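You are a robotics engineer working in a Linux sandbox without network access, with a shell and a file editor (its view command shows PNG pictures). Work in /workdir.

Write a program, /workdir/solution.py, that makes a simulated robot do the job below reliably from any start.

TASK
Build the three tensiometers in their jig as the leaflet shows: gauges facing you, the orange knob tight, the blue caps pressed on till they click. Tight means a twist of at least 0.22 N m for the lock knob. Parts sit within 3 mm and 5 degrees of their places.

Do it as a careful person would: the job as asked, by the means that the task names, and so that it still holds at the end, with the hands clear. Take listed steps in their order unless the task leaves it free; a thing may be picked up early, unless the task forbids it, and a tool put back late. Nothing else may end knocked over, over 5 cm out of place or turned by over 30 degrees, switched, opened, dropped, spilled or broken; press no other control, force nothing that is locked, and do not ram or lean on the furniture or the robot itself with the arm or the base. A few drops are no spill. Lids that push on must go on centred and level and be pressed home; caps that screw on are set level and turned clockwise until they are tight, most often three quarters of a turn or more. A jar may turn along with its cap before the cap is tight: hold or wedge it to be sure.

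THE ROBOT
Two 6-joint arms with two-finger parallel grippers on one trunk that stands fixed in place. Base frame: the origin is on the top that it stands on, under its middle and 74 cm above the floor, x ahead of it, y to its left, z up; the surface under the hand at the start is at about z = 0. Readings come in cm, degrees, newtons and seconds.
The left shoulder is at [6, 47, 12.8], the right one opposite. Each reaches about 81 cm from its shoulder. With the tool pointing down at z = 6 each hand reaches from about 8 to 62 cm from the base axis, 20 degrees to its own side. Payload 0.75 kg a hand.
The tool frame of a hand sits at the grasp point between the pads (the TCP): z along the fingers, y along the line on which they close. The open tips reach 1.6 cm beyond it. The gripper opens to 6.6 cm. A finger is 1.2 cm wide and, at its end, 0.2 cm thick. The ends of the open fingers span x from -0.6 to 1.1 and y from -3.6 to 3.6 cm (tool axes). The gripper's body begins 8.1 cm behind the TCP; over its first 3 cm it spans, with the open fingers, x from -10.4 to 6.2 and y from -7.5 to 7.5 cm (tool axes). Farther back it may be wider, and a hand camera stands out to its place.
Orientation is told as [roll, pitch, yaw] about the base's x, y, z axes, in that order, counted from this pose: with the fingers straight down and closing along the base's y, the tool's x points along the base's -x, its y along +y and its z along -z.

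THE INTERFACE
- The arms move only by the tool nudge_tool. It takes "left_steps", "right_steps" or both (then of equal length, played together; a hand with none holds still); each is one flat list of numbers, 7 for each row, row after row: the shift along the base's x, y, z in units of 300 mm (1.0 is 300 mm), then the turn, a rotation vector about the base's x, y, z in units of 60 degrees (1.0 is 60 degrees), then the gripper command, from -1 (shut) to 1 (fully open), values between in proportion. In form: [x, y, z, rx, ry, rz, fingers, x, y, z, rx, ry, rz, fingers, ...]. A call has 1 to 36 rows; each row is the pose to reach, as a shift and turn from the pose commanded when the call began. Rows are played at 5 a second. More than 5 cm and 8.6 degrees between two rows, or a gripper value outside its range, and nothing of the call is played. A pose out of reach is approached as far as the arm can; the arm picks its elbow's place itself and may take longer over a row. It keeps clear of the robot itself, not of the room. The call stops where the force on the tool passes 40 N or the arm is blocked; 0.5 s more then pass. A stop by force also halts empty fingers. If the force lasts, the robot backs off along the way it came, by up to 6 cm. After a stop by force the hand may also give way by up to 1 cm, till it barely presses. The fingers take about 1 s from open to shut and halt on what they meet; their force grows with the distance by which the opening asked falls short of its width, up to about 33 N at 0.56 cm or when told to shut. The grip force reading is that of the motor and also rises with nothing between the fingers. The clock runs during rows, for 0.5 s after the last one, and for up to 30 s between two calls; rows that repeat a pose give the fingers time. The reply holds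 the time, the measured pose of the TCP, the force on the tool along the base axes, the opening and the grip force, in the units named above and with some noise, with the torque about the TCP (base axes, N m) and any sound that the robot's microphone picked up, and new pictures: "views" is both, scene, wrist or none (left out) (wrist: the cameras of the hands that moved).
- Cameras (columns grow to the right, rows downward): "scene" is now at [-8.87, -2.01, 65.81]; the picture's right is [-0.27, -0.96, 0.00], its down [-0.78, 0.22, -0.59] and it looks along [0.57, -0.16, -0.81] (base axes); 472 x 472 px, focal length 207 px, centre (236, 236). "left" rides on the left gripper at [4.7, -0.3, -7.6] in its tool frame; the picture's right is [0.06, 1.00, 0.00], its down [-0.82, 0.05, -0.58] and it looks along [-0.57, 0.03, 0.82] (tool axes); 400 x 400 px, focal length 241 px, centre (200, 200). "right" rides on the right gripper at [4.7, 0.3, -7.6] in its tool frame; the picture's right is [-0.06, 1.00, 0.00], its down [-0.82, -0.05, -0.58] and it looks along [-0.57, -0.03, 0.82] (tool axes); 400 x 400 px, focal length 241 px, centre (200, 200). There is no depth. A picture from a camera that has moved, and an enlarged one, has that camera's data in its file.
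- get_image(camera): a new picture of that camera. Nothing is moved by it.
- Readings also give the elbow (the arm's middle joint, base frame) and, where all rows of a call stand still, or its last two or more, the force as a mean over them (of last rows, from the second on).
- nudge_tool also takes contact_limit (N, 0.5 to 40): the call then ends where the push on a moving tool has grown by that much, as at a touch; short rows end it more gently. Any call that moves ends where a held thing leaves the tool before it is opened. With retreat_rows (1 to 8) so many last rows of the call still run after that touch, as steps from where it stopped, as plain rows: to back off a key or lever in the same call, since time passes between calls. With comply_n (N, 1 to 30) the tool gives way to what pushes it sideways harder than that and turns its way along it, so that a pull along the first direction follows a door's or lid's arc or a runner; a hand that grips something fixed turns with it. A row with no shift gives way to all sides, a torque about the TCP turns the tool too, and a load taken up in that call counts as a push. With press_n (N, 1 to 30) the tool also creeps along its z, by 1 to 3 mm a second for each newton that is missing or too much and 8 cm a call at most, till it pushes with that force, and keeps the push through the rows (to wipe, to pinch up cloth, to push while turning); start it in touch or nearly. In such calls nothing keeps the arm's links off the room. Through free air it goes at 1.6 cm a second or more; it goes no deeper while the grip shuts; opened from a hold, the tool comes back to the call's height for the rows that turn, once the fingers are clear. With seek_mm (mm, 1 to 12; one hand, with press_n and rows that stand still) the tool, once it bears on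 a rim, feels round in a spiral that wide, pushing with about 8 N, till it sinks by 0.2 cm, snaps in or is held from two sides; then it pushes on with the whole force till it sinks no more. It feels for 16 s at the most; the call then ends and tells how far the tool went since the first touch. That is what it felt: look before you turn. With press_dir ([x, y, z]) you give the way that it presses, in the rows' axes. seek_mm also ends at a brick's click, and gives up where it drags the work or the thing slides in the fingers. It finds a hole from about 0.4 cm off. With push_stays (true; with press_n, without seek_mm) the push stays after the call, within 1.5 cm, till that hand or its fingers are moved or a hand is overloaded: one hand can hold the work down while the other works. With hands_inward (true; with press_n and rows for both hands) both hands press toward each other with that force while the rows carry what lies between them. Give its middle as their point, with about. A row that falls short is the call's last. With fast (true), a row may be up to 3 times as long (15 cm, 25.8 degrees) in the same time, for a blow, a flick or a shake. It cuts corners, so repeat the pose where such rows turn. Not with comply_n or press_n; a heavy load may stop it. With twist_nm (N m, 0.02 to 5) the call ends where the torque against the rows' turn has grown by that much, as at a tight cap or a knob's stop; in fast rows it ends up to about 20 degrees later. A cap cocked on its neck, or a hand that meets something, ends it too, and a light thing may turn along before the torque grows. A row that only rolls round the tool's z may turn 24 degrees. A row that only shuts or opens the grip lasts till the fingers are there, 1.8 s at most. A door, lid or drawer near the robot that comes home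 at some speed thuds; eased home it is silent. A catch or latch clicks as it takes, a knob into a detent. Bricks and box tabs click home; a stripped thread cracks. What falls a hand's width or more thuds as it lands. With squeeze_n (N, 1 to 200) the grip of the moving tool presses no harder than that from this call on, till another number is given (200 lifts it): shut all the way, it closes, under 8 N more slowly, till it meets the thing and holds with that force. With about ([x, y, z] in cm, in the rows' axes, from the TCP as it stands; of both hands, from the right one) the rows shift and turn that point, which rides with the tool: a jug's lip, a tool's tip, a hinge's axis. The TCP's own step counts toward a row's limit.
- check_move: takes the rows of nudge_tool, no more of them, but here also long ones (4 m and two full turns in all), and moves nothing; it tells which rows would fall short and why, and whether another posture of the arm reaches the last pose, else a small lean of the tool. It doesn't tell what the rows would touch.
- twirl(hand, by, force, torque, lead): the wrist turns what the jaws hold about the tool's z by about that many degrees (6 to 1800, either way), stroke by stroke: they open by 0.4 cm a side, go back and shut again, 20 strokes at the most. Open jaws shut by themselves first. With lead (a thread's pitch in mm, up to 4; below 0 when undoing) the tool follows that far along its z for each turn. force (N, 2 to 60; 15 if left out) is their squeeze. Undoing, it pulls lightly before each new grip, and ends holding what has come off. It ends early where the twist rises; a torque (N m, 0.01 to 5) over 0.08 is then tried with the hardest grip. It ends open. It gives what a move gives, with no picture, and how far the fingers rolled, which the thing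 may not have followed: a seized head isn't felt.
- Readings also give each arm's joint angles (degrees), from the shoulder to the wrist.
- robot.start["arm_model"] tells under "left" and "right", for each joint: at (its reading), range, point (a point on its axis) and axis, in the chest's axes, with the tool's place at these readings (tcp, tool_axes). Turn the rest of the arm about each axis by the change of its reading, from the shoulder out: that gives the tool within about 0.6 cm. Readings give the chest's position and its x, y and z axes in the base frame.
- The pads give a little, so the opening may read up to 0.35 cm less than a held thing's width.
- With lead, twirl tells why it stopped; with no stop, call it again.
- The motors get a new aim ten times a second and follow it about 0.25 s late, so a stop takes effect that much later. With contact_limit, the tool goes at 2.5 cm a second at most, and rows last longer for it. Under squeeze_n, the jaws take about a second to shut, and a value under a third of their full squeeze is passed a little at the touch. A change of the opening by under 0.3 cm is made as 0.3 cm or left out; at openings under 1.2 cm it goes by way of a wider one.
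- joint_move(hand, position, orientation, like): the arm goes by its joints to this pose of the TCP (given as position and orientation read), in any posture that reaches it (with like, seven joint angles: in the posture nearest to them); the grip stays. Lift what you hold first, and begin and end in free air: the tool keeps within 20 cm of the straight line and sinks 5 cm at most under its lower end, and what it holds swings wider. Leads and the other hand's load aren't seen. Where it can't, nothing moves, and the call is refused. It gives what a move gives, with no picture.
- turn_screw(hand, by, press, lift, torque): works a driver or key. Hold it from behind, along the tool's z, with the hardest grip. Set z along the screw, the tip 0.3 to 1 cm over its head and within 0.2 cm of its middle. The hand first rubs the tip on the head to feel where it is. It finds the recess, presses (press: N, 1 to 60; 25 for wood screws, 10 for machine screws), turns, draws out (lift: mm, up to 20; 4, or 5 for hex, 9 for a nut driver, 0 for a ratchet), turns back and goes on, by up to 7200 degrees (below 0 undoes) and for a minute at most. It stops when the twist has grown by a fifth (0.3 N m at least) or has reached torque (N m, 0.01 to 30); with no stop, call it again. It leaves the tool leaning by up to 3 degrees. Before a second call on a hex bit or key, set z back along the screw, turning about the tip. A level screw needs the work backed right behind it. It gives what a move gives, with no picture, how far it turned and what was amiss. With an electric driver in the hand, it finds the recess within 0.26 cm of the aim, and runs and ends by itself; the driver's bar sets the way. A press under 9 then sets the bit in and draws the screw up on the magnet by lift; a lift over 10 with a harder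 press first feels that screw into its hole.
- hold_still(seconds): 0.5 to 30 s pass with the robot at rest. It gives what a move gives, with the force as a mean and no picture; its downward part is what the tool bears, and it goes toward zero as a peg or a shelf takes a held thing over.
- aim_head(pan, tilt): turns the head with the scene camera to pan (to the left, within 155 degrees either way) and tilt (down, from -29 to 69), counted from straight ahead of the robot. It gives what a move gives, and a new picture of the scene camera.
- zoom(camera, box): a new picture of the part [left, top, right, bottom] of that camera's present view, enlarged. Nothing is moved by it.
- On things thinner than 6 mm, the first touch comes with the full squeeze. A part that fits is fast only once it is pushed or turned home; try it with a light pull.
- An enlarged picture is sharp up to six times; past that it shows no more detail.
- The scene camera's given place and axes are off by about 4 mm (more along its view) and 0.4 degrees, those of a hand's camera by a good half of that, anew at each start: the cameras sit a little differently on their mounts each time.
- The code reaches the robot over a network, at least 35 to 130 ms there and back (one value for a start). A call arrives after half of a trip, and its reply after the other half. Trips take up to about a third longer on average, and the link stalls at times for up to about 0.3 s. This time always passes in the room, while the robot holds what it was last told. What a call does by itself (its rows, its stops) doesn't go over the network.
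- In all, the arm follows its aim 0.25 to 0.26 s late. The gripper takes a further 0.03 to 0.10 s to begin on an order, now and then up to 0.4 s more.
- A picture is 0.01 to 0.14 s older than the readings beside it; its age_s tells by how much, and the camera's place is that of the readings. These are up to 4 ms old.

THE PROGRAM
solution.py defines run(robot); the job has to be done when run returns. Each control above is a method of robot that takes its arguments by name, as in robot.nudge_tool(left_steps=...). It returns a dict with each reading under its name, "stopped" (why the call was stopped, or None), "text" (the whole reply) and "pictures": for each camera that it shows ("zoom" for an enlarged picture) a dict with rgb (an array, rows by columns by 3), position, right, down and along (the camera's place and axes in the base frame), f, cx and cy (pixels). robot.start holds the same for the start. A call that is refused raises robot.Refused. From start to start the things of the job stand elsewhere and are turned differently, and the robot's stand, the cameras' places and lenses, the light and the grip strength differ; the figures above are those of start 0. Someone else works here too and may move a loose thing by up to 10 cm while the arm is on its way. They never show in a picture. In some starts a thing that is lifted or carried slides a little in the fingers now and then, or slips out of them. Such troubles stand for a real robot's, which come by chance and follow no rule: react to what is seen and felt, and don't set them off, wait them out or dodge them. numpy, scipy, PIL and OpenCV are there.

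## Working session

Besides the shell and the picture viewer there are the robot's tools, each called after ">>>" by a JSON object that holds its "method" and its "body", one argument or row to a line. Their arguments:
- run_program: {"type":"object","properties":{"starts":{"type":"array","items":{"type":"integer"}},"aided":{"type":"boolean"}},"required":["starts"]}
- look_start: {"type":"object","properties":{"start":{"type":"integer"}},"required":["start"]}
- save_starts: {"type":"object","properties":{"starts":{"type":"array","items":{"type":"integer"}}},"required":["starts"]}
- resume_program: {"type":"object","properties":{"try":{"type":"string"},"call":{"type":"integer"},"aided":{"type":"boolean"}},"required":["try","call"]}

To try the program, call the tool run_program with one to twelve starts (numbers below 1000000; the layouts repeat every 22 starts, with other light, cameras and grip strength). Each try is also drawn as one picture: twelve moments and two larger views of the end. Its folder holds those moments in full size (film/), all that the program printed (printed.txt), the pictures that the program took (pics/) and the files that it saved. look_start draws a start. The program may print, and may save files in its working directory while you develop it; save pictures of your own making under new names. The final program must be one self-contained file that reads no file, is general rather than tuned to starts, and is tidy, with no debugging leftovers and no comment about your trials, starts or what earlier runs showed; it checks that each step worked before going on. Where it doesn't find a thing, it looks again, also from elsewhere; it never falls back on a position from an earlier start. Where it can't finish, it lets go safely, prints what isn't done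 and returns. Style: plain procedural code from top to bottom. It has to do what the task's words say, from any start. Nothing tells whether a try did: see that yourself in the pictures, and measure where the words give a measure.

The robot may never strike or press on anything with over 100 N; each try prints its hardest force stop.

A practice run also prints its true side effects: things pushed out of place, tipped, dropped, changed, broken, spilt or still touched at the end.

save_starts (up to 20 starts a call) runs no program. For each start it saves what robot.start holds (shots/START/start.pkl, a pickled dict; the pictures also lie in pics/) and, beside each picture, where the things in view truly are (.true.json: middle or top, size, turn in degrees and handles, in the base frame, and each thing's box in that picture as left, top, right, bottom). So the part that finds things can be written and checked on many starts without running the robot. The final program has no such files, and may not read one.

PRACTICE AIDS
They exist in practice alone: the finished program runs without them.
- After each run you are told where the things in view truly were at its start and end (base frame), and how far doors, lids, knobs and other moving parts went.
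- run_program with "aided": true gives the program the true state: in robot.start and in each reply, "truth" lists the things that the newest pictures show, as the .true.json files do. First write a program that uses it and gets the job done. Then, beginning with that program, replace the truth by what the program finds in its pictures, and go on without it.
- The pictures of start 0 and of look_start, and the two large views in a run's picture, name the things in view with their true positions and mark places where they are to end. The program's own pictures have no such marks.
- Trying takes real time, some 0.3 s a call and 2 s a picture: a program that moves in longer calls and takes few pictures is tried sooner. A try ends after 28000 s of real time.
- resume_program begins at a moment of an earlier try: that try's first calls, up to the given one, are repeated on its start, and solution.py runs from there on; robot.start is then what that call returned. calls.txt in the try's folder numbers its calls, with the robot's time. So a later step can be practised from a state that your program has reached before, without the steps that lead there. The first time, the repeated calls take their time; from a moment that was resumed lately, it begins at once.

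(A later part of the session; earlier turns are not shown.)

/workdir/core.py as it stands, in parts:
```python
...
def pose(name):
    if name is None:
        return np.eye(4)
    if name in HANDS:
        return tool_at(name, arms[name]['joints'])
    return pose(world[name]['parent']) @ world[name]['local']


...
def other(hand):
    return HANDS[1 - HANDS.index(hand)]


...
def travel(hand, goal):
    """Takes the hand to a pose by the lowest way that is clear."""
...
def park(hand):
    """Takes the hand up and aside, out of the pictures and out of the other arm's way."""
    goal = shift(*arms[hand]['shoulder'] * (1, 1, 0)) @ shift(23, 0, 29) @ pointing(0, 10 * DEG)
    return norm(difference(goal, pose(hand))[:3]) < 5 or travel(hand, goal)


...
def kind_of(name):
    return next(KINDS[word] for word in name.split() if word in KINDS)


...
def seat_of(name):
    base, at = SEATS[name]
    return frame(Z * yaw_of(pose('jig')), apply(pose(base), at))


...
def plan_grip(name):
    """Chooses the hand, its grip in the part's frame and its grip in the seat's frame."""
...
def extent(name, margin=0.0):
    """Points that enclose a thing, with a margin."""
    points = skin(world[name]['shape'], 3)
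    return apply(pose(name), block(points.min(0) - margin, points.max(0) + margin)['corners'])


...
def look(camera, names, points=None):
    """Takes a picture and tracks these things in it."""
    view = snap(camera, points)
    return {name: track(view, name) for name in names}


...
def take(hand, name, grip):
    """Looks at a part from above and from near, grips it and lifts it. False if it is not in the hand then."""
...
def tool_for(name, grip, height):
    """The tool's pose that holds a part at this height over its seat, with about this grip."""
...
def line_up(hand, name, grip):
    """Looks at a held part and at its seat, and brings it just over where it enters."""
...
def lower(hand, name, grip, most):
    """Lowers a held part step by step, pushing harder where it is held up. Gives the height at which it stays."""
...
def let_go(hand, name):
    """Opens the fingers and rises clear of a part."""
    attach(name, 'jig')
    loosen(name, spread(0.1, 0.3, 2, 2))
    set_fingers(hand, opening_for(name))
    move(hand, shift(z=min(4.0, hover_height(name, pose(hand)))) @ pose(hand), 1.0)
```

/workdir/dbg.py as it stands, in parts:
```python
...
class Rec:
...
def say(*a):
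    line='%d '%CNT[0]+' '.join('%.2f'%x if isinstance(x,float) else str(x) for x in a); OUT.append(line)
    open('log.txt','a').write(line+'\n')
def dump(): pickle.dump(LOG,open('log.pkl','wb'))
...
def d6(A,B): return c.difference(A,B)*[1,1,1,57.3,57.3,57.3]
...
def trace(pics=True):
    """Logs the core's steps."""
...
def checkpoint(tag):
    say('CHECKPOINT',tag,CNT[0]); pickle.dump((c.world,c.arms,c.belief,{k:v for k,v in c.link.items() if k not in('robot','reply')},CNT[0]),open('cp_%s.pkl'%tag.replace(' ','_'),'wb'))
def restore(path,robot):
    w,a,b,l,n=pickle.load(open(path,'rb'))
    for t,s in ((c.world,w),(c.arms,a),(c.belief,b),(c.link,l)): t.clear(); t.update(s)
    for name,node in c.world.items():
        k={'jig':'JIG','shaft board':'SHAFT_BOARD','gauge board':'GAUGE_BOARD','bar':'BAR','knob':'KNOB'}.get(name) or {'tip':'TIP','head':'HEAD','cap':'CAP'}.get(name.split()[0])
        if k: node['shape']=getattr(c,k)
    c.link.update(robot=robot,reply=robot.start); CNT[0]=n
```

```bash
cd /workdir && head -90 runs/014_start0/log.txt | cut -c1-210
```

```text
1 travel left True t 4.40 q [ -0. -18.  95.   0.  93.  -0.] miss [ 0.   -0.04 -0.09]
2 travel right True t 8.40 q [  0. -18.  95.  -0.  93.  -0.] miss [ 0.07 -0.04 -0.04]
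6 FIND ['jig'] True
6 FIND ['shaft board'] True
6 FIND ['gauge board'] True
6 FIND ['bar'] True
6 FIND ['knob'] True
6 FIND ['cap 0'] True
6 FIND ['cap 1'] True
6 FIND ['cap 2'] True
7 fingers right 6.60 6.60 0.00
9 fingers right 2.00 1.98 0.00
11 travel right True t 33.50 q [ 71.  16.  80. -15.  81.  79.] miss [ 0.    0.09 -0.12]
12 look right jig + 0.82,0.89 d1.26 | gauge board + 0.90,0.93 d0.07 
13 travel right True t 37.50 q [56.  1. 97. -1. 66. -2.] miss [-0.01  0.04 -0.  ]
14 look right jig + 0.71,0.93 d0.25 | shaft board + 0.87,1.00 d0.14 | bar + 0.95,0.87 d0.06 
15 travel right True t 41.10 q [ 39.  15.  81.  14.  79. -81.] miss [-0.08 -0.05 -0.02]
16 look right jig + 0.79,0.89 d0.11 | shaft board + 0.82,0.77 d0.09 | tip 1 + 0.70,0.90 d0.01 | tip 2 + 0.71,0.94 d0.04 | bar + 0.96,0.81 d0.08 
17 travel right True t 46.60 q [  2. -18.  95.  -1.  92.  -2.] miss [-0.03  0.11 -0.03]
18 fingers left 6.60 6.60 0.10
20 fingers left 2.00 2.04 0.10
22 travel left True t 55.00 q [-51.  44.  47. -27.  76.  65.] miss [-0.1   0.01  0.01]
23 look left jig + 0.74,0.81 d1.18 | bar + 0.94,0.84 d0.05 | knob + 0.62,0.64 d0.06 | cap 0 + 0.83,1.00 d0.01 | cap 1 + 0.84,0.79 d0.01 | cap 2 + 0.79,0.97 d0.02 
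24 travel left True t 58.60 q [-67.  26.  75.  -1.  50.   2.] miss [ 0.16 -0.17 -0.12]
25 look left jig + 0.75,0.87 d0.31 | gauge board + 0.90,0.98 d0.01 | bar + 0.84,0.86 d0.02 | head 0 + 0.74,1.00 d0.03 | head 1 + 0.70,1.00 d0.01 | cap 2 + 0.82,1.00 d0.01 
26 travel left True t 61.10 q [-74.  27.  72.  13.  54. -27.] miss [ 0.17  0.13 -0.09]
27 look left jig + 0.82,0.90 d0.05 | gauge board + 0.98,1.00 d0.01 | bar + 0.95,0.86 d0.01 | cap 0 + 0.81,1.00 d0.02 | cap 2 + 0.81,1.00 d0.01 
28 travel left True t 67.50 q [  0. -18.  95.  -1.  94.   1.] miss [ 0.02 -0.06 -0.05]
28 CHECKPOINT start 28
28 left [-0.54  0.14  0.06  1.   -0.94 -1.62] [0.11 0.15 0.23 0.1  0.13 0.23]
28 right [-0.6   0.08 -0.28  0.88  1.02  3.33] [0.15 0.18 0.22 0.08 0.13 0.27]
28 PLAN tip 0 left (head -41 lean 15 z 6.8) (head -75 lean 15 z 6.9)
29 fingers left 4.00 4.05 0.10
30 travel left True t 73.20 q [-48.  -3. 120.   2.  49.  -7.] miss [ 0.08  0.04 -0.01]
31 look left shaft board + 0.81,0.89 d0.23 | tip 0 + 0.79,0.98 d0.03 | green shaft + 0.91,1.00 d0.02 | tip 1 + 0.79,0.98 d0.02 | red shaft + 0.96,0.99 d0.01 | tip 2 + 0.79,0.83 d0.02 truth-est [-0.2  -0.02  0.0
32   move l  miss [ 0.01 -0.05 -0.01] 0.3deg push None F [-1.2, -1.9, 2.0]  gap 4.05
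33 look left shaft board + 0.73,0.97 d0.02 | tip 0 + 0.80,1.00 d0.01 truth-est [-0.1   0.03  0.08] tilt 0/0.0 yaw 153.0/-26.5
34   move l  miss [ 0.16 -0.   -0.01] 0.3deg push None F [-1.0, -1.4, 2.7]  gap 4.05
35   move l  miss [0.2  0.06 0.02] 0.5deg push None F [5.0, -4.4, -1.1]  gap 4.05
36   move l  miss [-0.14 -0.07 -0.11] 0.2deg push None F [-2.1, 2.8, -1.0]  gap 4.05
37   move l  miss [-0.06  0.05 -0.03] 0.5deg push None F [-0.2, -1.2, -3.3]  gap 4.05
38 fingers left 0 2.07 32.80
39   move l  miss [ 0.03  0.14 -0.06] 0.4deg push 0.00 F [-0.9, -0.3, -4.3] h 3.40 gap 2.07
39 TAKE ['left', 'tip 0'] True
40 look left tip 0 + 0.78,1.00 d0.12 truth-est [-0.12  0.05  0.03] tilt 1/0.9 yaw 154.0/-26.4
41 travel left True t 88.40 q [-63.  46.  48.  -5.  72.  14.] miss [-0.16  0.02  0.18]
42 look left jig + 0.72,0.82 d0.05 | tip 0 + 0.77,0.98 d0.02 truth-est [-0.04 -0.11  0.03] tilt 0/0.3 yaw 119.0/-60.6
43 look scene jig + 0.76,0.90 d0.01 | tip 0 ? truth-est [-0.04 -0.11  0.02] tilt 0/0.3 yaw 119.0/-60.6
44   move l  miss [ 0.12 -0.02  0.35] 0.4deg push None F [0.6, -0.8, 2.4] h 4.25 gap 2.07
45 look left jig + 0.63,0.71 d0.04 | tip 0 + 0.78,1.00 d0.02 truth-est [-0.02 -0.05  0.08] tilt 1/0.5 yaw 120.0/-60.2
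46   move l  miss [ 0.15 -0.05  0.12] 0.3deg push None F [0.3, -2.3, 1.9] h 3.42 gap 2.07
47   move l  miss [ 0.08  0.11 -0.04] 0.3deg push None F [-0.1, -1.1, 1.8] h 3.26 gap 2.07
48   move l  miss [ 0.06  0.09 -0.07] 0.3deg push None F [1.1, -1.1, 2.1] h 3.23 gap 2.07
49   move l  miss [-0.11  0.01 -0.08] 0.4deg push None F [3.0, -5.1, -0.7] h 3.22 gap 2.07
50   move l  miss [ 0.05 -0.17  0.04] 0.6deg push None F [2.4, -4.0, -2.7] h 3.34 gap 2.07
51   move l  miss [0.02 0.05 0.  ] 0.4deg push None F [-2.4, 5.0, -0.2] h 3.30 gap 2.07
51 LINE_UP ['left', 'tip 0'] True
52   move l  miss [ 0.01 -0.09  0.08] 0.3deg push 0.00 F [0.8, -1.9, 2.7] h 3.03 gap 2.07
53   move l  miss [ 0.02 -0.12  0.13] 0.3deg push 0.00 F [-0.1, -1.4, 1.9] h 2.81 gap 2.07
54   move l  miss [ 0.04 -0.15  0.17] 0.2deg push 0.00 F [-0.1, -2.2, 2.9] h 2.63 gap 2.07
55   move l  miss [-0.04 -0.09  0.16] 0.1deg push 0.00 F [5.4, -7.9, -0.1] h 2.44 gap 2.07
56   move l  miss [ 0.04 -0.08  0.05] 0.3deg push 0.00 F [0.1, 0.5, 1.5] h 1.89 gap 2.07
57   move l  miss [ 0.06 -0.06  0.07] 0.1deg push 0.00 F [0.6, -0.4, 1.5] h 1.36 gap 2.07
58   move l  miss [ 0.02 -0.15  0.1 ] 0.2deg push 0.00 F [0.5, -0.1, 2.2] h 0.86 gap 2.07
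59   move l  miss [ 0.05 -0.15  0.11] 0.1deg push 0.00 F [0.4, -2.7, 2.2] h 0.37 gap 2.07
60   move l  miss [ 0.08 -0.15  0.15] 0.1deg push 0.00 F [0.0, -1.1, 5.0] h -0.08 gap 2.07
61   move l  miss [ 0.11 -0.22  0.58] 0.4deg push 0.00 F [1.5, -1.9, 11.0] h -0.10 gap 2.07
62   move l  miss [ 0.14 -0.25  0.6 ] 0.8deg push 2.50 F [1.5, -1.8, 12.0] h -0.09 gap 2.07
63   move l  miss [ 0.15 -0.22  0.6 ] 0.7deg push 5.83 F [-3.0, 4.8, 9.4] h -0.10 gap 2.07
64   move l  miss [ 0.15 -0.22  0.6 ] 0.7deg push 7.00 F [1.2, -1.0, 13.2] h -0.10 gap 2.07
65 LOWER ['left', 'tip 0'] -0.10
66 fingers left 4.00 3.96 0.10
67   move l  miss [-0.09  0.11 -0.21] 0.4deg push None F [0.2, 0.0, -3.7]  gap 3.96
68 look left jig + 0.75,0.66 d0.04 | tip 0 + 0.75,1.00 d0.24 truth-est [ 0.01 -0.04  0.11] tilt 0/0.4 yaw 120.0/-61.4
69 look scene jig + 0.77,0.91 d0.01 | tip 0 + 0.79,1.00 d0.04 truth-est [ 0.   -0.06  0.08] tilt 0/0.4 yaw 120.0/-61.2
69 PLACED tip 0 [  0.01   0.    -0.04  -0.12  -0.45 -61.37]
69 CHECKPOINT tip 0 69
69 PLAN tip 1 left (head -101 lean 45 z 6.8) (head -90 lean 45 z 6.8)
70 fingers left 4.00 3.96 0.10
71 travel left True t 128.80 q [-32.   3. 126. -61.  51. 110.] miss [ 0.15 -0.11  0.09]
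72 look left shaft board + 0.84,0.95 d0.19 | tip 1 + 0.72,0.98 d0.02 | red shaft + 0.90,1.00 d0.01 | tip 2 + 0.67,1.00 d0.02 | yellow shaft + 0.94,1.00 d0.01 truth-est [-0.12 -0.09  0.08] tilt 0/0.1 yaw 153.0/-
73   move l  miss [ 0.06 -0.09 -0.01] 0.3deg push None F [0.9, -0.7, 3.0]  gap 3.96
74 look left shaft board + 0.77,0.89 d0.06 | tip 1 + 0.79,1.00 d0.02 truth-est [-0.08 -0.11  0.08] tilt 0/0.2 yaw 153.0/-26.7
75   move l  miss [ 0.05 -0.14 -0.02] 0.2deg push None F [0.8, -0.5, 2.6]  gap 3.96
76   move l  miss [-0.04  0.02 -0.06] 0.3deg push None F [4.5, -3.9, -0.5]  gap 3.96
77 fingers left 0 2.07 32.80
78   move l  miss [-0.08  0.12 -0.09] 0.2deg push 0.00 F [-0.5, -0.2, -4.8] h 3.37 gap 2.07
78 TAKE ['left', 'tip 1'] True
79 look left tip 1 + 0.78,1.00 d0.17 truth-est [-0.11 -0.2   0.05] tilt 1/0.9 yaw 153.0/-26.9
80 travel left True t 142.20 q [-60.  45.  59. -34.  41.  49.] miss [-0.06  0.04  0.34]
```

```bash
cd /workdir && grep -n "PLAN\|PLACED\|LOWER\|NO \|FAILED\|text" runs/014_start0/log.txt | cut -c1-170; sed -n '/PLAN yellow/,/PLACED yellow/p;/PLAN bar/,$p' runs/014_start0/log.txt | cut -c1-200
```

```text
32:28 PLAN tip 0 left (head -41 lean 15 z 6.8) (head -75 lean 15 z 6.9)
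71:65 LOWER ['left', 'tip 0'] -0.10
76:69 PLACED tip 0 [  0.01   0.    -0.04  -0.12  -0.45 -61.37]
78:69 PLAN tip 1 left (head -101 lean 45 z 6.8) (head -90 lean 45 z 6.8)
119:108 LOWER ['left', 'tip 1'] -0.02
124:112 PLACED tip 1 [ -0.     0.04  -0.01  -0.25  -0.11 -15.99]
126:112 PLAN tip 2 right (head 93 lean 30 z 6.8) (head -0 lean 30 z 6.9)
161:145 LOWER ['right', 'tip 2'] -0.07
166:149 PLACED tip 2 [   0.07    0.01   -0.03    0.3    -0.22 -121.31]
168:149 PLAN red shaft left (head -27 lean 30 z 8.7) (head -60 lean 30 z 13.7)
196:175 LOWER ['left', 'red shaft'] -0.08
201:179 PLACED red shaft [  0.07  -0.1    0.    -0.09  -0.44 -58.94]
203:179 PLAN yellow shaft right (head 48 lean 30 z 6.9) (head 45 lean 30 z 12.0)
239:213 LOWER ['right', 'yellow shaft'] -0.03
244:217 PLACED yellow shaft [ -0.    -0.06   0.01  -0.1   -0.05 -30.65]
246:217 PLAN green shaft right (head 78 lean 57 z 6.8) (head 165 lean 57 z 11.8)
279:249 LOWER ['right', 'green shaft'] -0.10
284:253 PLACED green shaft [-0.1   0.03  0.03  0.26  0.35 58.45]
286:253 PLAN bar right (head 86 lean -0 z 2.0) (head 90 lean 0 z 12.6)
299:265 look scene jig + 0.81,0.85 d0.01 | tip 0 NO 0.75,0.00 d0.02 | green shaft + 0.88,1.00 d0.09 | tip 1 NO 0.75,0.00 d0.01 | red shaft + 0.88,0.98 d0.02 | tip 2 NO 0.
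337:302 LOWER ['right', 'bar'] -0.01
342:306 PLACED bar [-0.01  0.1  -0.   -0.05  0.2   0.16]
179 PLAN yellow shaft right (head 48 lean 30 z 6.9) (head 45 lean 30 z 12.0)
180 travel left True t 294.20 q [  0. -19.  95.  -1.  94.   1.] miss [ 0.   -0.19 -0.11]
181 fingers right 4.00 3.96 0.00
182 travel right True t 302.30 q [ 73.  46.  50. -15.  56.  26.] miss [0.12 0.   0.41]
183 look right shaft board + 0.82,0.85 d0.21 | green shaft + 0.92,1.00 d0.03 | yellow shaft + 0.87,1.00 d0.05 truth-est [-0.19 -0.16  0.09] tilt 0/0.1 yaw 153.0/-26.8
184   move r  miss [0.15 0.04 0.21] 0.1deg push None F [0.8, 1.0, 2.7]  gap 3.96
185 look right shaft board + 0.84,0.85 d0.03 | yellow shaft + 0.81,1.00 d0.02 truth-est [-0.19 -0.16  0.09] tilt 0/0.1 yaw 153.0/-26.8
186   move r  miss [0.2  0.05 0.18] 0.2deg push None F [1.1, 1.3, 2.3]  gap 3.96
187   move r  miss [ 0.14  0.01 -0.19] 0.2deg push None F [3.0, 9.8, -1.4]  gap 3.96
188   move r  miss [ 0.04 -0.17 -0.2 ] 0.4deg push None F [1.3, 1.8, -2.9]  gap 3.96
189   move r  miss [ 0.12 -0.11 -0.14] 0.3deg push None F [1.5, 1.1, -2.7]  gap 3.96
190   move r  miss [0.07 0.03 0.04] 0.2deg push None F [0.1, -1.3, -2.6]  gap 3.96
191 fingers right 0 2.04 33.10
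192   move r  miss [-0.09 -0.17 -0.3 ] 0.3deg push 0.00 F [0.6, -0.6, -4.6] h -1.84 gap 2.04
192 TAKE ['right', 'yellow shaft'] True
193 look right yellow shaft + 0.82,1.00 d0.10 truth-est [-0.21 -0.16  0.04] tilt 0/0.2 yaw 154.0/-27.1
194 travel right True t 318.60 q [ 59.   8. 101. -11.  41.  16.] miss [-0.1   0.01 -0.09]
195 look right jig + 0.74,0.92 d0.09 | tip 1 + 0.72,1.00 d0.02 | yellow shaft + 0.87,0.98 d0.01 truth-est [-0.03 -0.11  0.03] tilt 0/0.1 yaw 150.0/-30.7
196 look scene jig + 0.78,0.95 d0.01 | tip 1 + 0.83,1.00 d0.02 | yellow shaft + 0.98,1.00 d0.01 truth-est [-0.03 -0.11  0.02] tilt 0/0.1 yaw 150.0/-30.7
197   move r  miss [-0.01  0.08 -0.06] 0.4deg push None F [-0.4, 2.0, 1.9] h 2.34 gap 2.04
198 look right jig + 0.69,0.78 d0.08 | tip 1 + 0.85,0.91 d0.02 | yellow shaft + 0.94,0.98 d0.04 truth-est [-0.07 -0.16  0.02] tilt 1/0.8 yaw 150.0/-30.8
199   move r  miss [-0.07 -0.   -0.01] 0.3deg push None F [-0.6, 0.5, 2.0] h 1.79 gap 2.04
200   move r  miss [ 0.01 -0.15 -0.14] 0.3deg push None F [-2.4, -5.3, -1.4] h 1.66 gap 2.04
201   move r  miss [ 0.04 -0.05 -0.  ] 0.3deg push None F [0.1, -0.8, -3.1] h 1.80 gap 2.04
202   move r  miss [-0.08  0.13  0.01] 0.3deg push None F [2.4, 3.9, -1.4] h 1.81 gap 2.04
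203   move r  miss [-0.01 -0.03 -0.01] 0.5deg push None F [-0.7, 1.3, -3.2] h 1.79 gap 2.04
203 LINE_UP ['right', 'yellow shaft'] True
204   move r  miss [0.05 0.03 0.08] 0.3deg push 0.00 F [0.5, 0.7, 2.2] h 1.51 gap 2.04
205   move r  miss [ 0.02 -0.01  0.11] 0.2deg push 0.00 F [0.8, 1.0, 2.5] h 1.27 gap 2.04
206   move r  miss [0.05 0.05 0.06] 0.2deg push 0.00 F [0.1, 0.5, 3.3] h 0.98 gap 2.04
207   move r  miss [0.1  0.06 0.12] 0.3deg push 0.00 F [-0.3, 1.3, 2.7] h 0.50 gap 2.04
208   move r  miss [0.04 0.01 0.12] 0.4deg push 0.00 F [0.2, -1.0, 3.0] h 0.02 gap 2.04
209   move r  miss [0.22 0.19 0.55] 0.7deg push 0.00 F [0.2, -0.4, 6.9] h -0.02 gap 2.04
210   move r  miss [0.25 0.21 0.59] 0.7deg push 2.50 F [-2.6, -3.0, 9.2] h -0.04 gap 2.04
211   move r  miss [0.25 0.24 0.61] 0.9deg push 5.83 F [-1.0, -1.5, 11.0] h -0.03 gap 2.04
212   move r  miss [0.23 0.23 0.6 ] 0.8deg push 10.00 F [-0.5, -0.4, 12.1] h -0.03 gap 2.04
213 LOWER ['right', 'yellow shaft'] -0.03
214 fingers right 4.00 4.05 0.10
215   move r  miss [ 0.01 -0.15 -0.14] 0.6deg push None F [-0.3, 1.1, -4.0]  gap 4.05
216 look right jig + 0.71,0.83 d0.03 | yellow shaft + 0.90,1.00 d0.38 truth-est [-0.02 -0.11  0.05] tilt 0/0.1 yaw 149.0/-30.8
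217 look scene jig + 0.77,0.96 d0.01 | yellow shaft + 0.97,1.00 d0.01 truth-est [-0.02 -0.11  0.05] tilt 0/0.1 yaw 149.0/-30.8
217 PLACED yellow shaft [ -0.    -0.06   0.01  -0.1   -0.05 -30.65]
253 PLAN bar right (head 86 lean -0 z 2.0) (head 90 lean 0 z 12.6)
254 fingers right 5.80 5.85 0.10
255 travel right True t 405.90 q [ 74.  16. 109.  -1.  54. -16.] miss [ 0.03  0.2  -0.02]
256 look right bar + 0.96,0.72 d0.08 truth-est [-0.02 -0.3  -0.  ] tilt 0/0.0 yaw -93.0/-3.6
257   move r  miss [-0.04  0.09  0.05] 0.4deg push None F [0.9, 0.5, 2.3]  gap 5.85
258 look right bar + 0.96,0.57 d0.04 truth-est [-0.01 -0.32  0.  ] tilt 0/0.0 yaw -93.0/-3.6
259   move r  miss [-0.04  0.08 -0.04] 0.3deg push None F [-0.7, 1.5, 1.6]  gap 5.85
260 fingers right 0 3.93 32.40
261   move r  miss [-0.06 -0.24 -0.23] 0.9deg push 0.00 F [-1.5, -0.6, -4.7] h -8.24 gap 3.93
261 TAKE ['right', 'bar'] True
262 look right bar + 0.95,0.49 d0.15 truth-est [-0.06 -0.31  0.02] tilt 1/0.8 yaw -93.0/-3.6
263 travel right True t 416.50 q [ 56.  26.  60.  -1.  95. -39.] miss [ 0.09 -0.27 -0.07]
264 look right bar + 0.93,0.61 d0.01 truth-est [-0.12 -0.18  0.05] tilt 1/0.5 yaw -90.0/-0.3
265 look scene jig + 0.81,0.85 d0.01 | tip 0 NO 0.75,0.00 d0.02 | green shaft + 0.88,1.00 d0.09 | tip 1 NO 0.75,0.00 d0.01 | red shaft + 0.88,0.98 d0.02 | tip 2 NO 0.84,0.00 d0.02 | yellow shaft + 0.9
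266   move r  miss [ 0.07  0.   -0.13] 0.3deg push None F [5.7, 7.3, 0.0] h 8.37 gap 3.93
267 look right bar + 0.93,0.56 d0.01 truth-est [-0.11 -0.19  0.02] tilt 0/0.3 yaw -90.0/-0.1
268   move r  miss [-0.08  0.   -0.04] 0.2deg push None F [5.1, 7.7, 0.7] h 7.86 gap 3.93
269   move r  miss [0.05 0.07 0.04] 0.3deg push None F [1.9, 2.4, -2.7] h 7.94 gap 3.93
270   move r  miss [ 0.03 -0.07  0.08] 0.2deg push None F [-1.8, -2.9, -2.5] h 7.98 gap 3.93
271   move r  miss [ 0.01 -0.04 -0.  ] 0.3deg push None F [0.8, 0.8, 1.0] h 7.90 gap 3.93
271 LINE_UP ['right', 'bar'] True
272   move r  miss [-0.02  0.01 -0.05] 0.1deg push 0.00 F [0.4, 1.0, 1.3] h 7.50 gap 3.93
273   move r  miss [-0.04  0.02 -0.01] 0.1deg push 0.00 F [1.1, 1.6, 0.8] h 7.14 gap 3.93
274   move r  miss [-0.01  0.01 -0.05] 0.1deg push 0.00 F [1.6, 2.2, 1.1] h 6.74 gap 3.93
275   move r  miss [-0.19  0.14 -0.04] 0.6deg push 0.00 F [-0.1, 1.9, 0.3] h 6.35 gap 3.93
276   move r  miss [-0.11  0.07  0.09] 0.3deg push 0.00 F [0.3, 1.1, 1.2] h 6.09 gap 3.93
277   move r  miss [-0.02  0.03 -0.14] 0.1deg push 0.00 F [0.7, 2.3, 0.4] h 5.60 gap 3.93
278   move r  miss [-0.02  0.05  0.03] 0.1deg push 0.00 F [0.3, 0.8, 1.4] h 5.28 gap 3.93
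279   move r  miss [-0.02  0.02 -0.05] 0.1deg push 0.00 F [-0.5, 0.1, 0.3] h 4.88 gap 3.93
280   move r  miss [0.   0.04 0.05] 0.2deg push 0.00 F [1.3, 1.1, 0.7] h 4.57 gap 3.93
281   move r  miss [0.02 0.09 0.12] 0.3deg push 0.00 F [1.3, 0.2, 1.2] h 4.34 gap 3.93
282   move r  miss [-0.01  0.01  0.  ] 0.2deg push 0.00 F [0.7, 1.4, 0.6] h 3.99 gap 3.93
283   move r  miss [-0.03  0.01 -0.06] 0.1deg push 0.00 F [-1.6, -0.9, -1.0] h 3.59 gap 3.93
284   move r  miss [-0.02  0.05  0.12] 0.2deg push 0.00 F [0.0, 1.4, 1.3] h 3.35 gap 3.93
285   move r  miss [0.03 0.05 0.19] 0.2deg push 0.00 F [0.0, 1.1, 0.9] h 3.19 gap 3.93
286   move r  miss [-0.01  0.07  0.06] 0.3deg push 0.00 F [1.6, 1.0, 0.9] h 2.90 gap 3.93
287   move r  miss [-0.03  0.06  0.06] 0.2deg push 0.00 F [0.7, 0.9, 1.1] h 2.61 gap 3.93
288   move r  miss [-0.08  0.02  0.12] 0.1deg push 0.00 F [0.9, 0.2, 1.3] h 2.38 gap 3.93
289   move r  miss [-0.06  0.02  0.05] 0.1deg push 0.00 F [-0.1, -1.9, 1.1] h 2.08 gap 3.93
290   move r  miss [-0.09 -0.    0.02] 0.1deg push 0.00 F [0.3, -0.7, 0.7] h 1.75 gap 3.93
291   move r  miss [-0.12 -0.01  0.1 ] 0.2deg push 0.00 F [0.6, -2.2, 2.2] h 1.50 gap 3.93
292   move r  miss [-0.08 -0.03  0.27] 0.2deg push 0.00 F [-0.3, -2.2, 4.3] h 1.42 gap 3.93
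293   move r  miss [-0.09 -0.05 -0.11] 0.3deg push 2.50 F [0.4, 0.0, 1.2] h 0.97 gap 3.93
294   move r  miss [-0.08 -0.06  0.01] 0.5deg push 0.50 F [0.3, -1.9, 0.9] h 0.63 gap 3.93
295   move r  miss [-0.09 -0.06  0.12] 0.5deg push 0.00 F [0.5, -0.4, 2.7] h 0.40 gap 3.93
296   move r  miss [-0.09 -0.02  0.14] 0.4deg push 0.00 F [1.2, 1.1, 3.1] h 0.18 gap 3.93
297   move r  miss [-0.12 -0.03  0.2 ] 0.4deg push 0.00 F [0.3, -0.2, 3.6] h 0.03 gap 3.93
298   move r  miss [-0.08 -0.02  0.32] 0.4deg push 0.00 F [0.7, 0.5, 6.5] h 0.00 gap 3.93
299   move r  miss [-0.08 -0.01  0.34] 0.3deg push 2.50 F [0.1, 0.8, 11.7] h -0.01 gap 3.93
300   move r  miss [-0.09 -0.01  0.35] 0.2deg push 5.83 F [0.1, 0.3, 13.4] h -0.01 gap 3.93
301   move r  miss [-0.09 -0.    0.35] 0.2deg push 8.00 F [0.2, -0.8, 13.5] h -0.01 gap 3.93
302 LOWER ['right', 'bar'] -0.01
303 fingers right 5.80 5.85 0.00
304   move r  miss [-0.08 -0.05  0.03] 0.3deg push None F [-0.6, -0.8, -4.8]  gap 5.85
305 look right jig + 0.92,1.00 d0.10 | bar + 0.94,0.63 d0.15 truth-est [-0.04 -0.15 -0.03] tilt 0/0.8 yaw -90.0/-0.1
306 look scene jig + 0.81,0.72 d0.01 | bar + 0.92,0.83 d0.07 truth-est [-0.03 -0.13 -0.  ] tilt 0/0.2 yaw -90.0/-0.1
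306 PLACED bar [-0.01  0.1  -0.   -0.05  0.2   0.16]
306 CHECKPOINT bar 306
```

View /workdir/runs/014_start0/film.png

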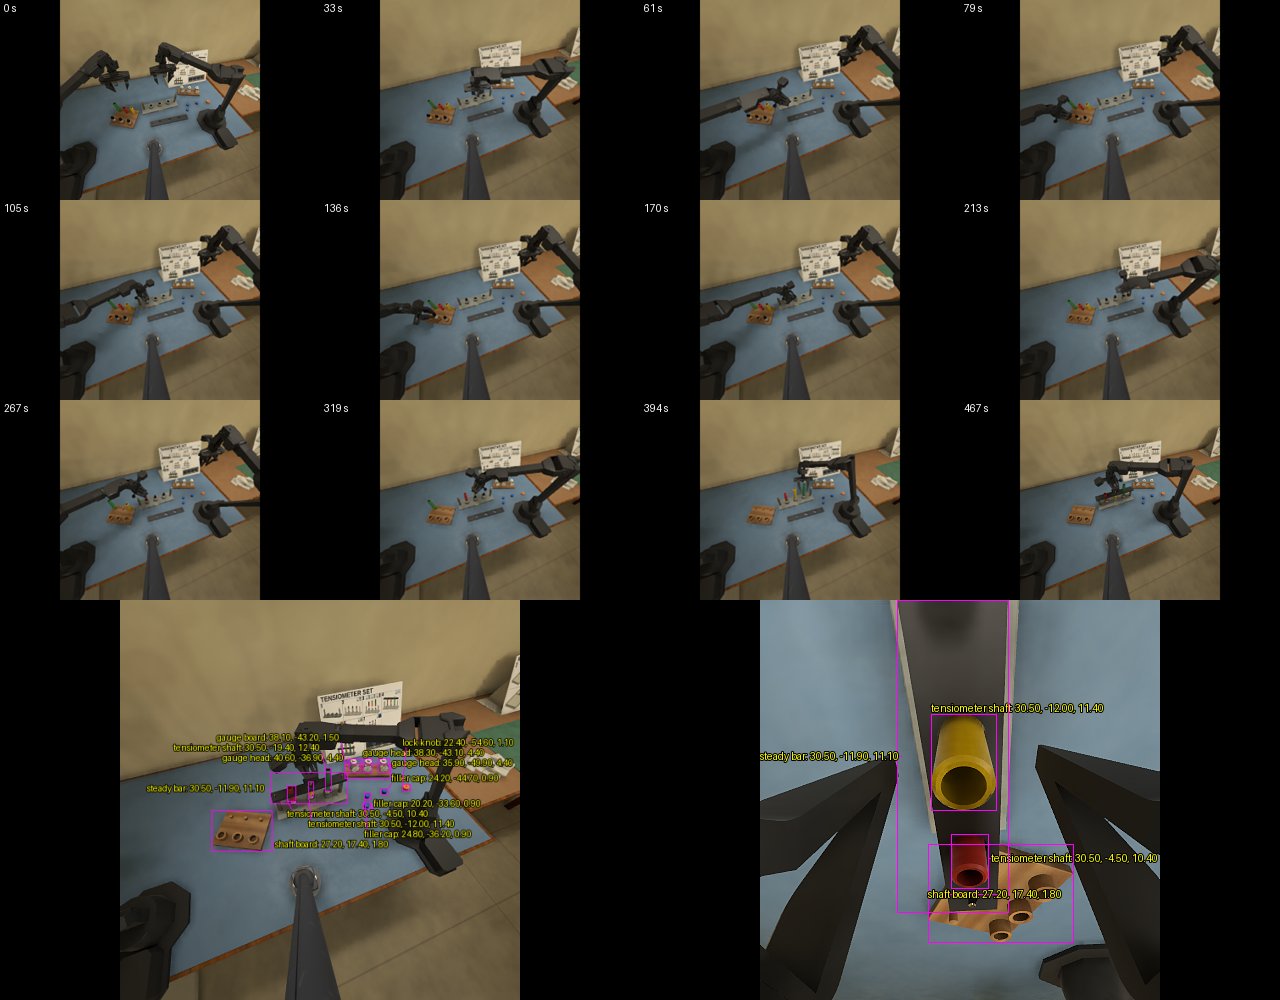

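```bash
cd /workdir && cat > solution.py <<'E'
import sys; sys.path.insert(0, '/workdir')
import dbg, core as c
dbg.trace()
from dbg import *
from core import *
def run(robot):
    try:
        restore('/workdir/runs/014_start0/cp_bar.pkl', Rec(robot))
        name = 'knob'
        hand, grip, set_ = plan_grip(name); kind = kind_of(name)
        park(other(hand))
        if not take(hand, name, grip): return
        look(hand, [name], extent(name, 1))
        travel(hand, tool_for(name, set_, kind['entry'] + 2.7))
        if not line_up(hand, name, set_): return
        height = lower(hand, name, set_, kind['push'])
        let_go(hand, name)
        look(hand, ['jig', 'bar', name], extent(name, 2)); look('scene', ['jig', 'bar', name], extent(name, 5))
        say('PLACED', name, d6(pose(name), seat_of(name))); checkpoint(name)
    finally:
        dump()
E
```

```text
(no output)
```

>>> {"method": "resume_program", "body": {
  "try": "014_start0",
  "call": 306,
  "aided": true
}}

```text
start 0: the program ran to its end; ended at 510 s after 30 calls; force stops 0; side effects: none; picture: runs/015_start0/film.png
truly, at the start (base frame, cm): porous tip middle [26.5, 24.9, 4.9], turned 153.0 degrees; tensiometer shaft middle [31.2, 15.6, 5.4], turned 153.0 degrees; gauge head middle [40.6, -36.9, 4.4], turned -96.0 degrees; porous tip middle [23.7, 19.4, 4.9], turned 153.0 degrees; tensiometer shaft middle [28.4, 10.0, 6.4], turned 153.0 degrees; gauge head middle [38.3, -43.1, 4.4], turned -119.0 degrees; porous tip middle [20.9, 13.8, 4.9], turned 153.0 degrees; tensiometer shaft middle [34.0, 21.1, 7.4], turned 153.0 degrees; gauge head middle [35.9, -49.9, 4.4], turned -104.0 degrees; steady bar middle [15.5, -15.7, 0.6], turned -93.0 degrees;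 filler cap middle [20.2, -33.6, 0.9], turned -180.0 degrees; filler cap middle [24.8, -36.2, 0.9], turned -167.0 degrees; filler cap middle [24.2, -44.7, 0.9], turned -178.0 degrees; lock knob middle [22.4, -54.6, 1.1], turned 167.0 degrees; shaft board middle [27.4, 17.5, 1.8], turned -117.0 degrees; gauge board middle [38.1, -43.2, 1.5], turned -110.0 degrees
truly, at the end (base frame, cm): porous tip middle [30.5, -4.5, 4.9], turned 119.0 degrees; tensiometer shaft middle [30.5, -4.5, 10.4], turned 120.0 degrees; gauge head middle [40.6, -36.9, 4.4], turned -96.0 degrees; porous tip middle [30.4, -12.0, 4.9], turned 165.0 degrees; tensiometer shaft middle [30.5, -12.0, 11.4], turned 149.0 degrees; gauge head middle [38.3, -43.1, 4.4], turned -119.0 degrees; porous tip middle [30.5, -19.5, 4.9], turned 60.0 degrees; tensiometer shaft middle [30.5, -19.4, 12.4], turned -119.0 degrees; gauge head middle [35.9, -49.9, 4.4], turned -104.0 degrees; steady bar middle [30.5, -11.9, 11.1], turned -90.0 degrees; filler cap middle [20.2, -33.6, 0.9], turned -180.0 degrees; filler cap middle [24.8, -36.2, 0.9], turned -167.0 degrees; filler cap middle [24.2, -44.7, 0.9], turned -178.0 degrees; lock knob middle [30.5, -25.5, 13.3], turned -105.0 degrees; gauge board middle [38.1, -43.2, 1.5], turned -110.0 degrees; leaflet middle [58.3, -48.1, 13.3], turned -92.0 degrees
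```

```bash
cd /workdir; ls runs | tail -2; cat runs/015*/log.txt | cut -c1-200
```

```text
014_start0
015_start0
306 PLAN knob right (head -28 lean -0 z 2.4) (head 60 lean 0 z 14.1)
307 fingers right 4.70 4.74 0.10
309 travel right True t 479.00 q [-24. -12. 137.  -1.  54.   1.] miss [ 0.09 -0.    0.03]
310 look right knob + 0.62,0.64 d0.25 truth-est [ 0.23  0.01 -0.  ] tilt 0/0.0 yaw 167.0/4.9
311   move r  miss [ 0.08  0.05 -0.02] 0.5deg push None F [1.4, 1.2, 2.5]  gap 4.74
312 look right knob + 0.59,0.48 d0.04 truth-est [ 0.24  0.01 -0.01] tilt 0/0.0 yaw 167.0/5.4
313   move r  miss [ 0.02 -0.03 -0.03] 0.3deg push None F [0.0, -1.0, 2.3]  gap 4.74
314 fingers right 0 2.82 33.10
315   move r  miss [-0.11  0.11 -0.05] 0.1deg push 0.00 F [-0.3, 0.1, -4.4] h -9.26 gap 2.82
315 TAKE ['right', 'knob'] True
316 look right knob + 0.44,0.64 d0.16 truth-est [ 0.16  0.06 -0.01] tilt 0/1.1 yaw 167.0/5.4
317 travel right True t 489.60 q [ 43.   5.  94.  -2.  79. -21.] miss [-0.18 -0.14  0.08]
318 look right jig + 0.63,1.00 d0.07 | knob + 0.41,0.95 d0.02 truth-est [ 0.04 -0.06  0.08] tilt 1/0.2 yaw -109.0/88.5
319 look scene jig + 0.75,0.94 d0.04 | knob ? truth-est [ 0.04 -0.06  0.08] tilt 1/0.2 yaw -109.0/88.5
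320   move r  miss [0.04 0.04 0.14] 0.2deg push None F [-0.1, 0.5, 2.1] h 2.39 gap 2.82
321 look right jig + 0.65,1.00 d0.08 | knob + 0.46,0.95 d0.01 truth-est [ 0.01 -0.12  0.02] tilt 1/0.3 yaw -109.0/88.8
322   move r  miss [0.04 0.14 0.04] 0.2deg push None F [-0.5, 1.5, 2.6] h 1.69 gap 2.82
323   move r  miss [-0.06  0.11 -0.01] 0.3deg push None F [3.6, 4.9, 0.8] h 1.64 gap 2.82
324   move r  miss [-0.01 -0.05  0.05] 0.2deg push None F [0.4, 1.4, -2.9] h 1.70 gap 2.82
324 LINE_UP ['right', 'knob'] True
325   move r  miss [ 0.   -0.09 -0.05] 0.2deg push 0.00 F [1.6, 0.8, 2.5] h 1.30 gap 2.82
326   move r  miss [-0.06 -0.05  0.04] 0.3deg push 0.00 F [0.5, -0.1, 2.7] h 0.99 gap 2.82
327   move r  miss [-0.07 -0.03  0.01] 0.2deg push 0.00 F [-0.8, 0.1, 3.1] h 0.65 gap 2.82
328   move r  miss [-0.09 -0.05  0.45] 0.1deg push 0.00 F [-0.7, -1.4, 13.5] h 0.50 gap 2.79
329   move r  miss [-0.08 -0.04  0.59] 0.2deg push 0.00 F [-2.2, -2.5, 16.5] h 0.49 gap 2.79
330   move r  miss [-0.07 -0.03  0.59] 0.4deg push 2.50 F [-1.5, -2.3, 17.2] h 0.48 gap 2.79
331   move r  miss [-0.07 -0.03  0.59] 0.4deg push 5.00 F [-3.3, -1.1, 16.1] h 0.47 gap 2.79
332 LOWER ['right', 'knob'] 0.47
333 fingers right 4.70 4.68 0.00
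334   move r  miss [-0.07 -0.09 -0.15] 0.1deg push None F [-0.9, 1.1, -3.2]  gap 4.68
335 look right jig + 0.61,1.00 d0.07 | bar + 0.80,0.89 d0.07 | knob + 0.59,1.00 d0.10 truth-est [ 0.03 -0.07 -0.05] tilt 0/0.3 yaw -105.0/87.4
336 look scene jig + 0.74,0.93 d0.01 | bar + 0.94,0.96 d0.02 | knob NO 0.80,0.00 d0.03 truth-est [ 0.03 -0.07 -0.04] tilt 0/0.3 yaw -105.0/87.4
336 PLACED knob [-0.   -0.03  0.54  0.32 -0.04 87.6 ]
336 CHECKPOINT knob 336
```

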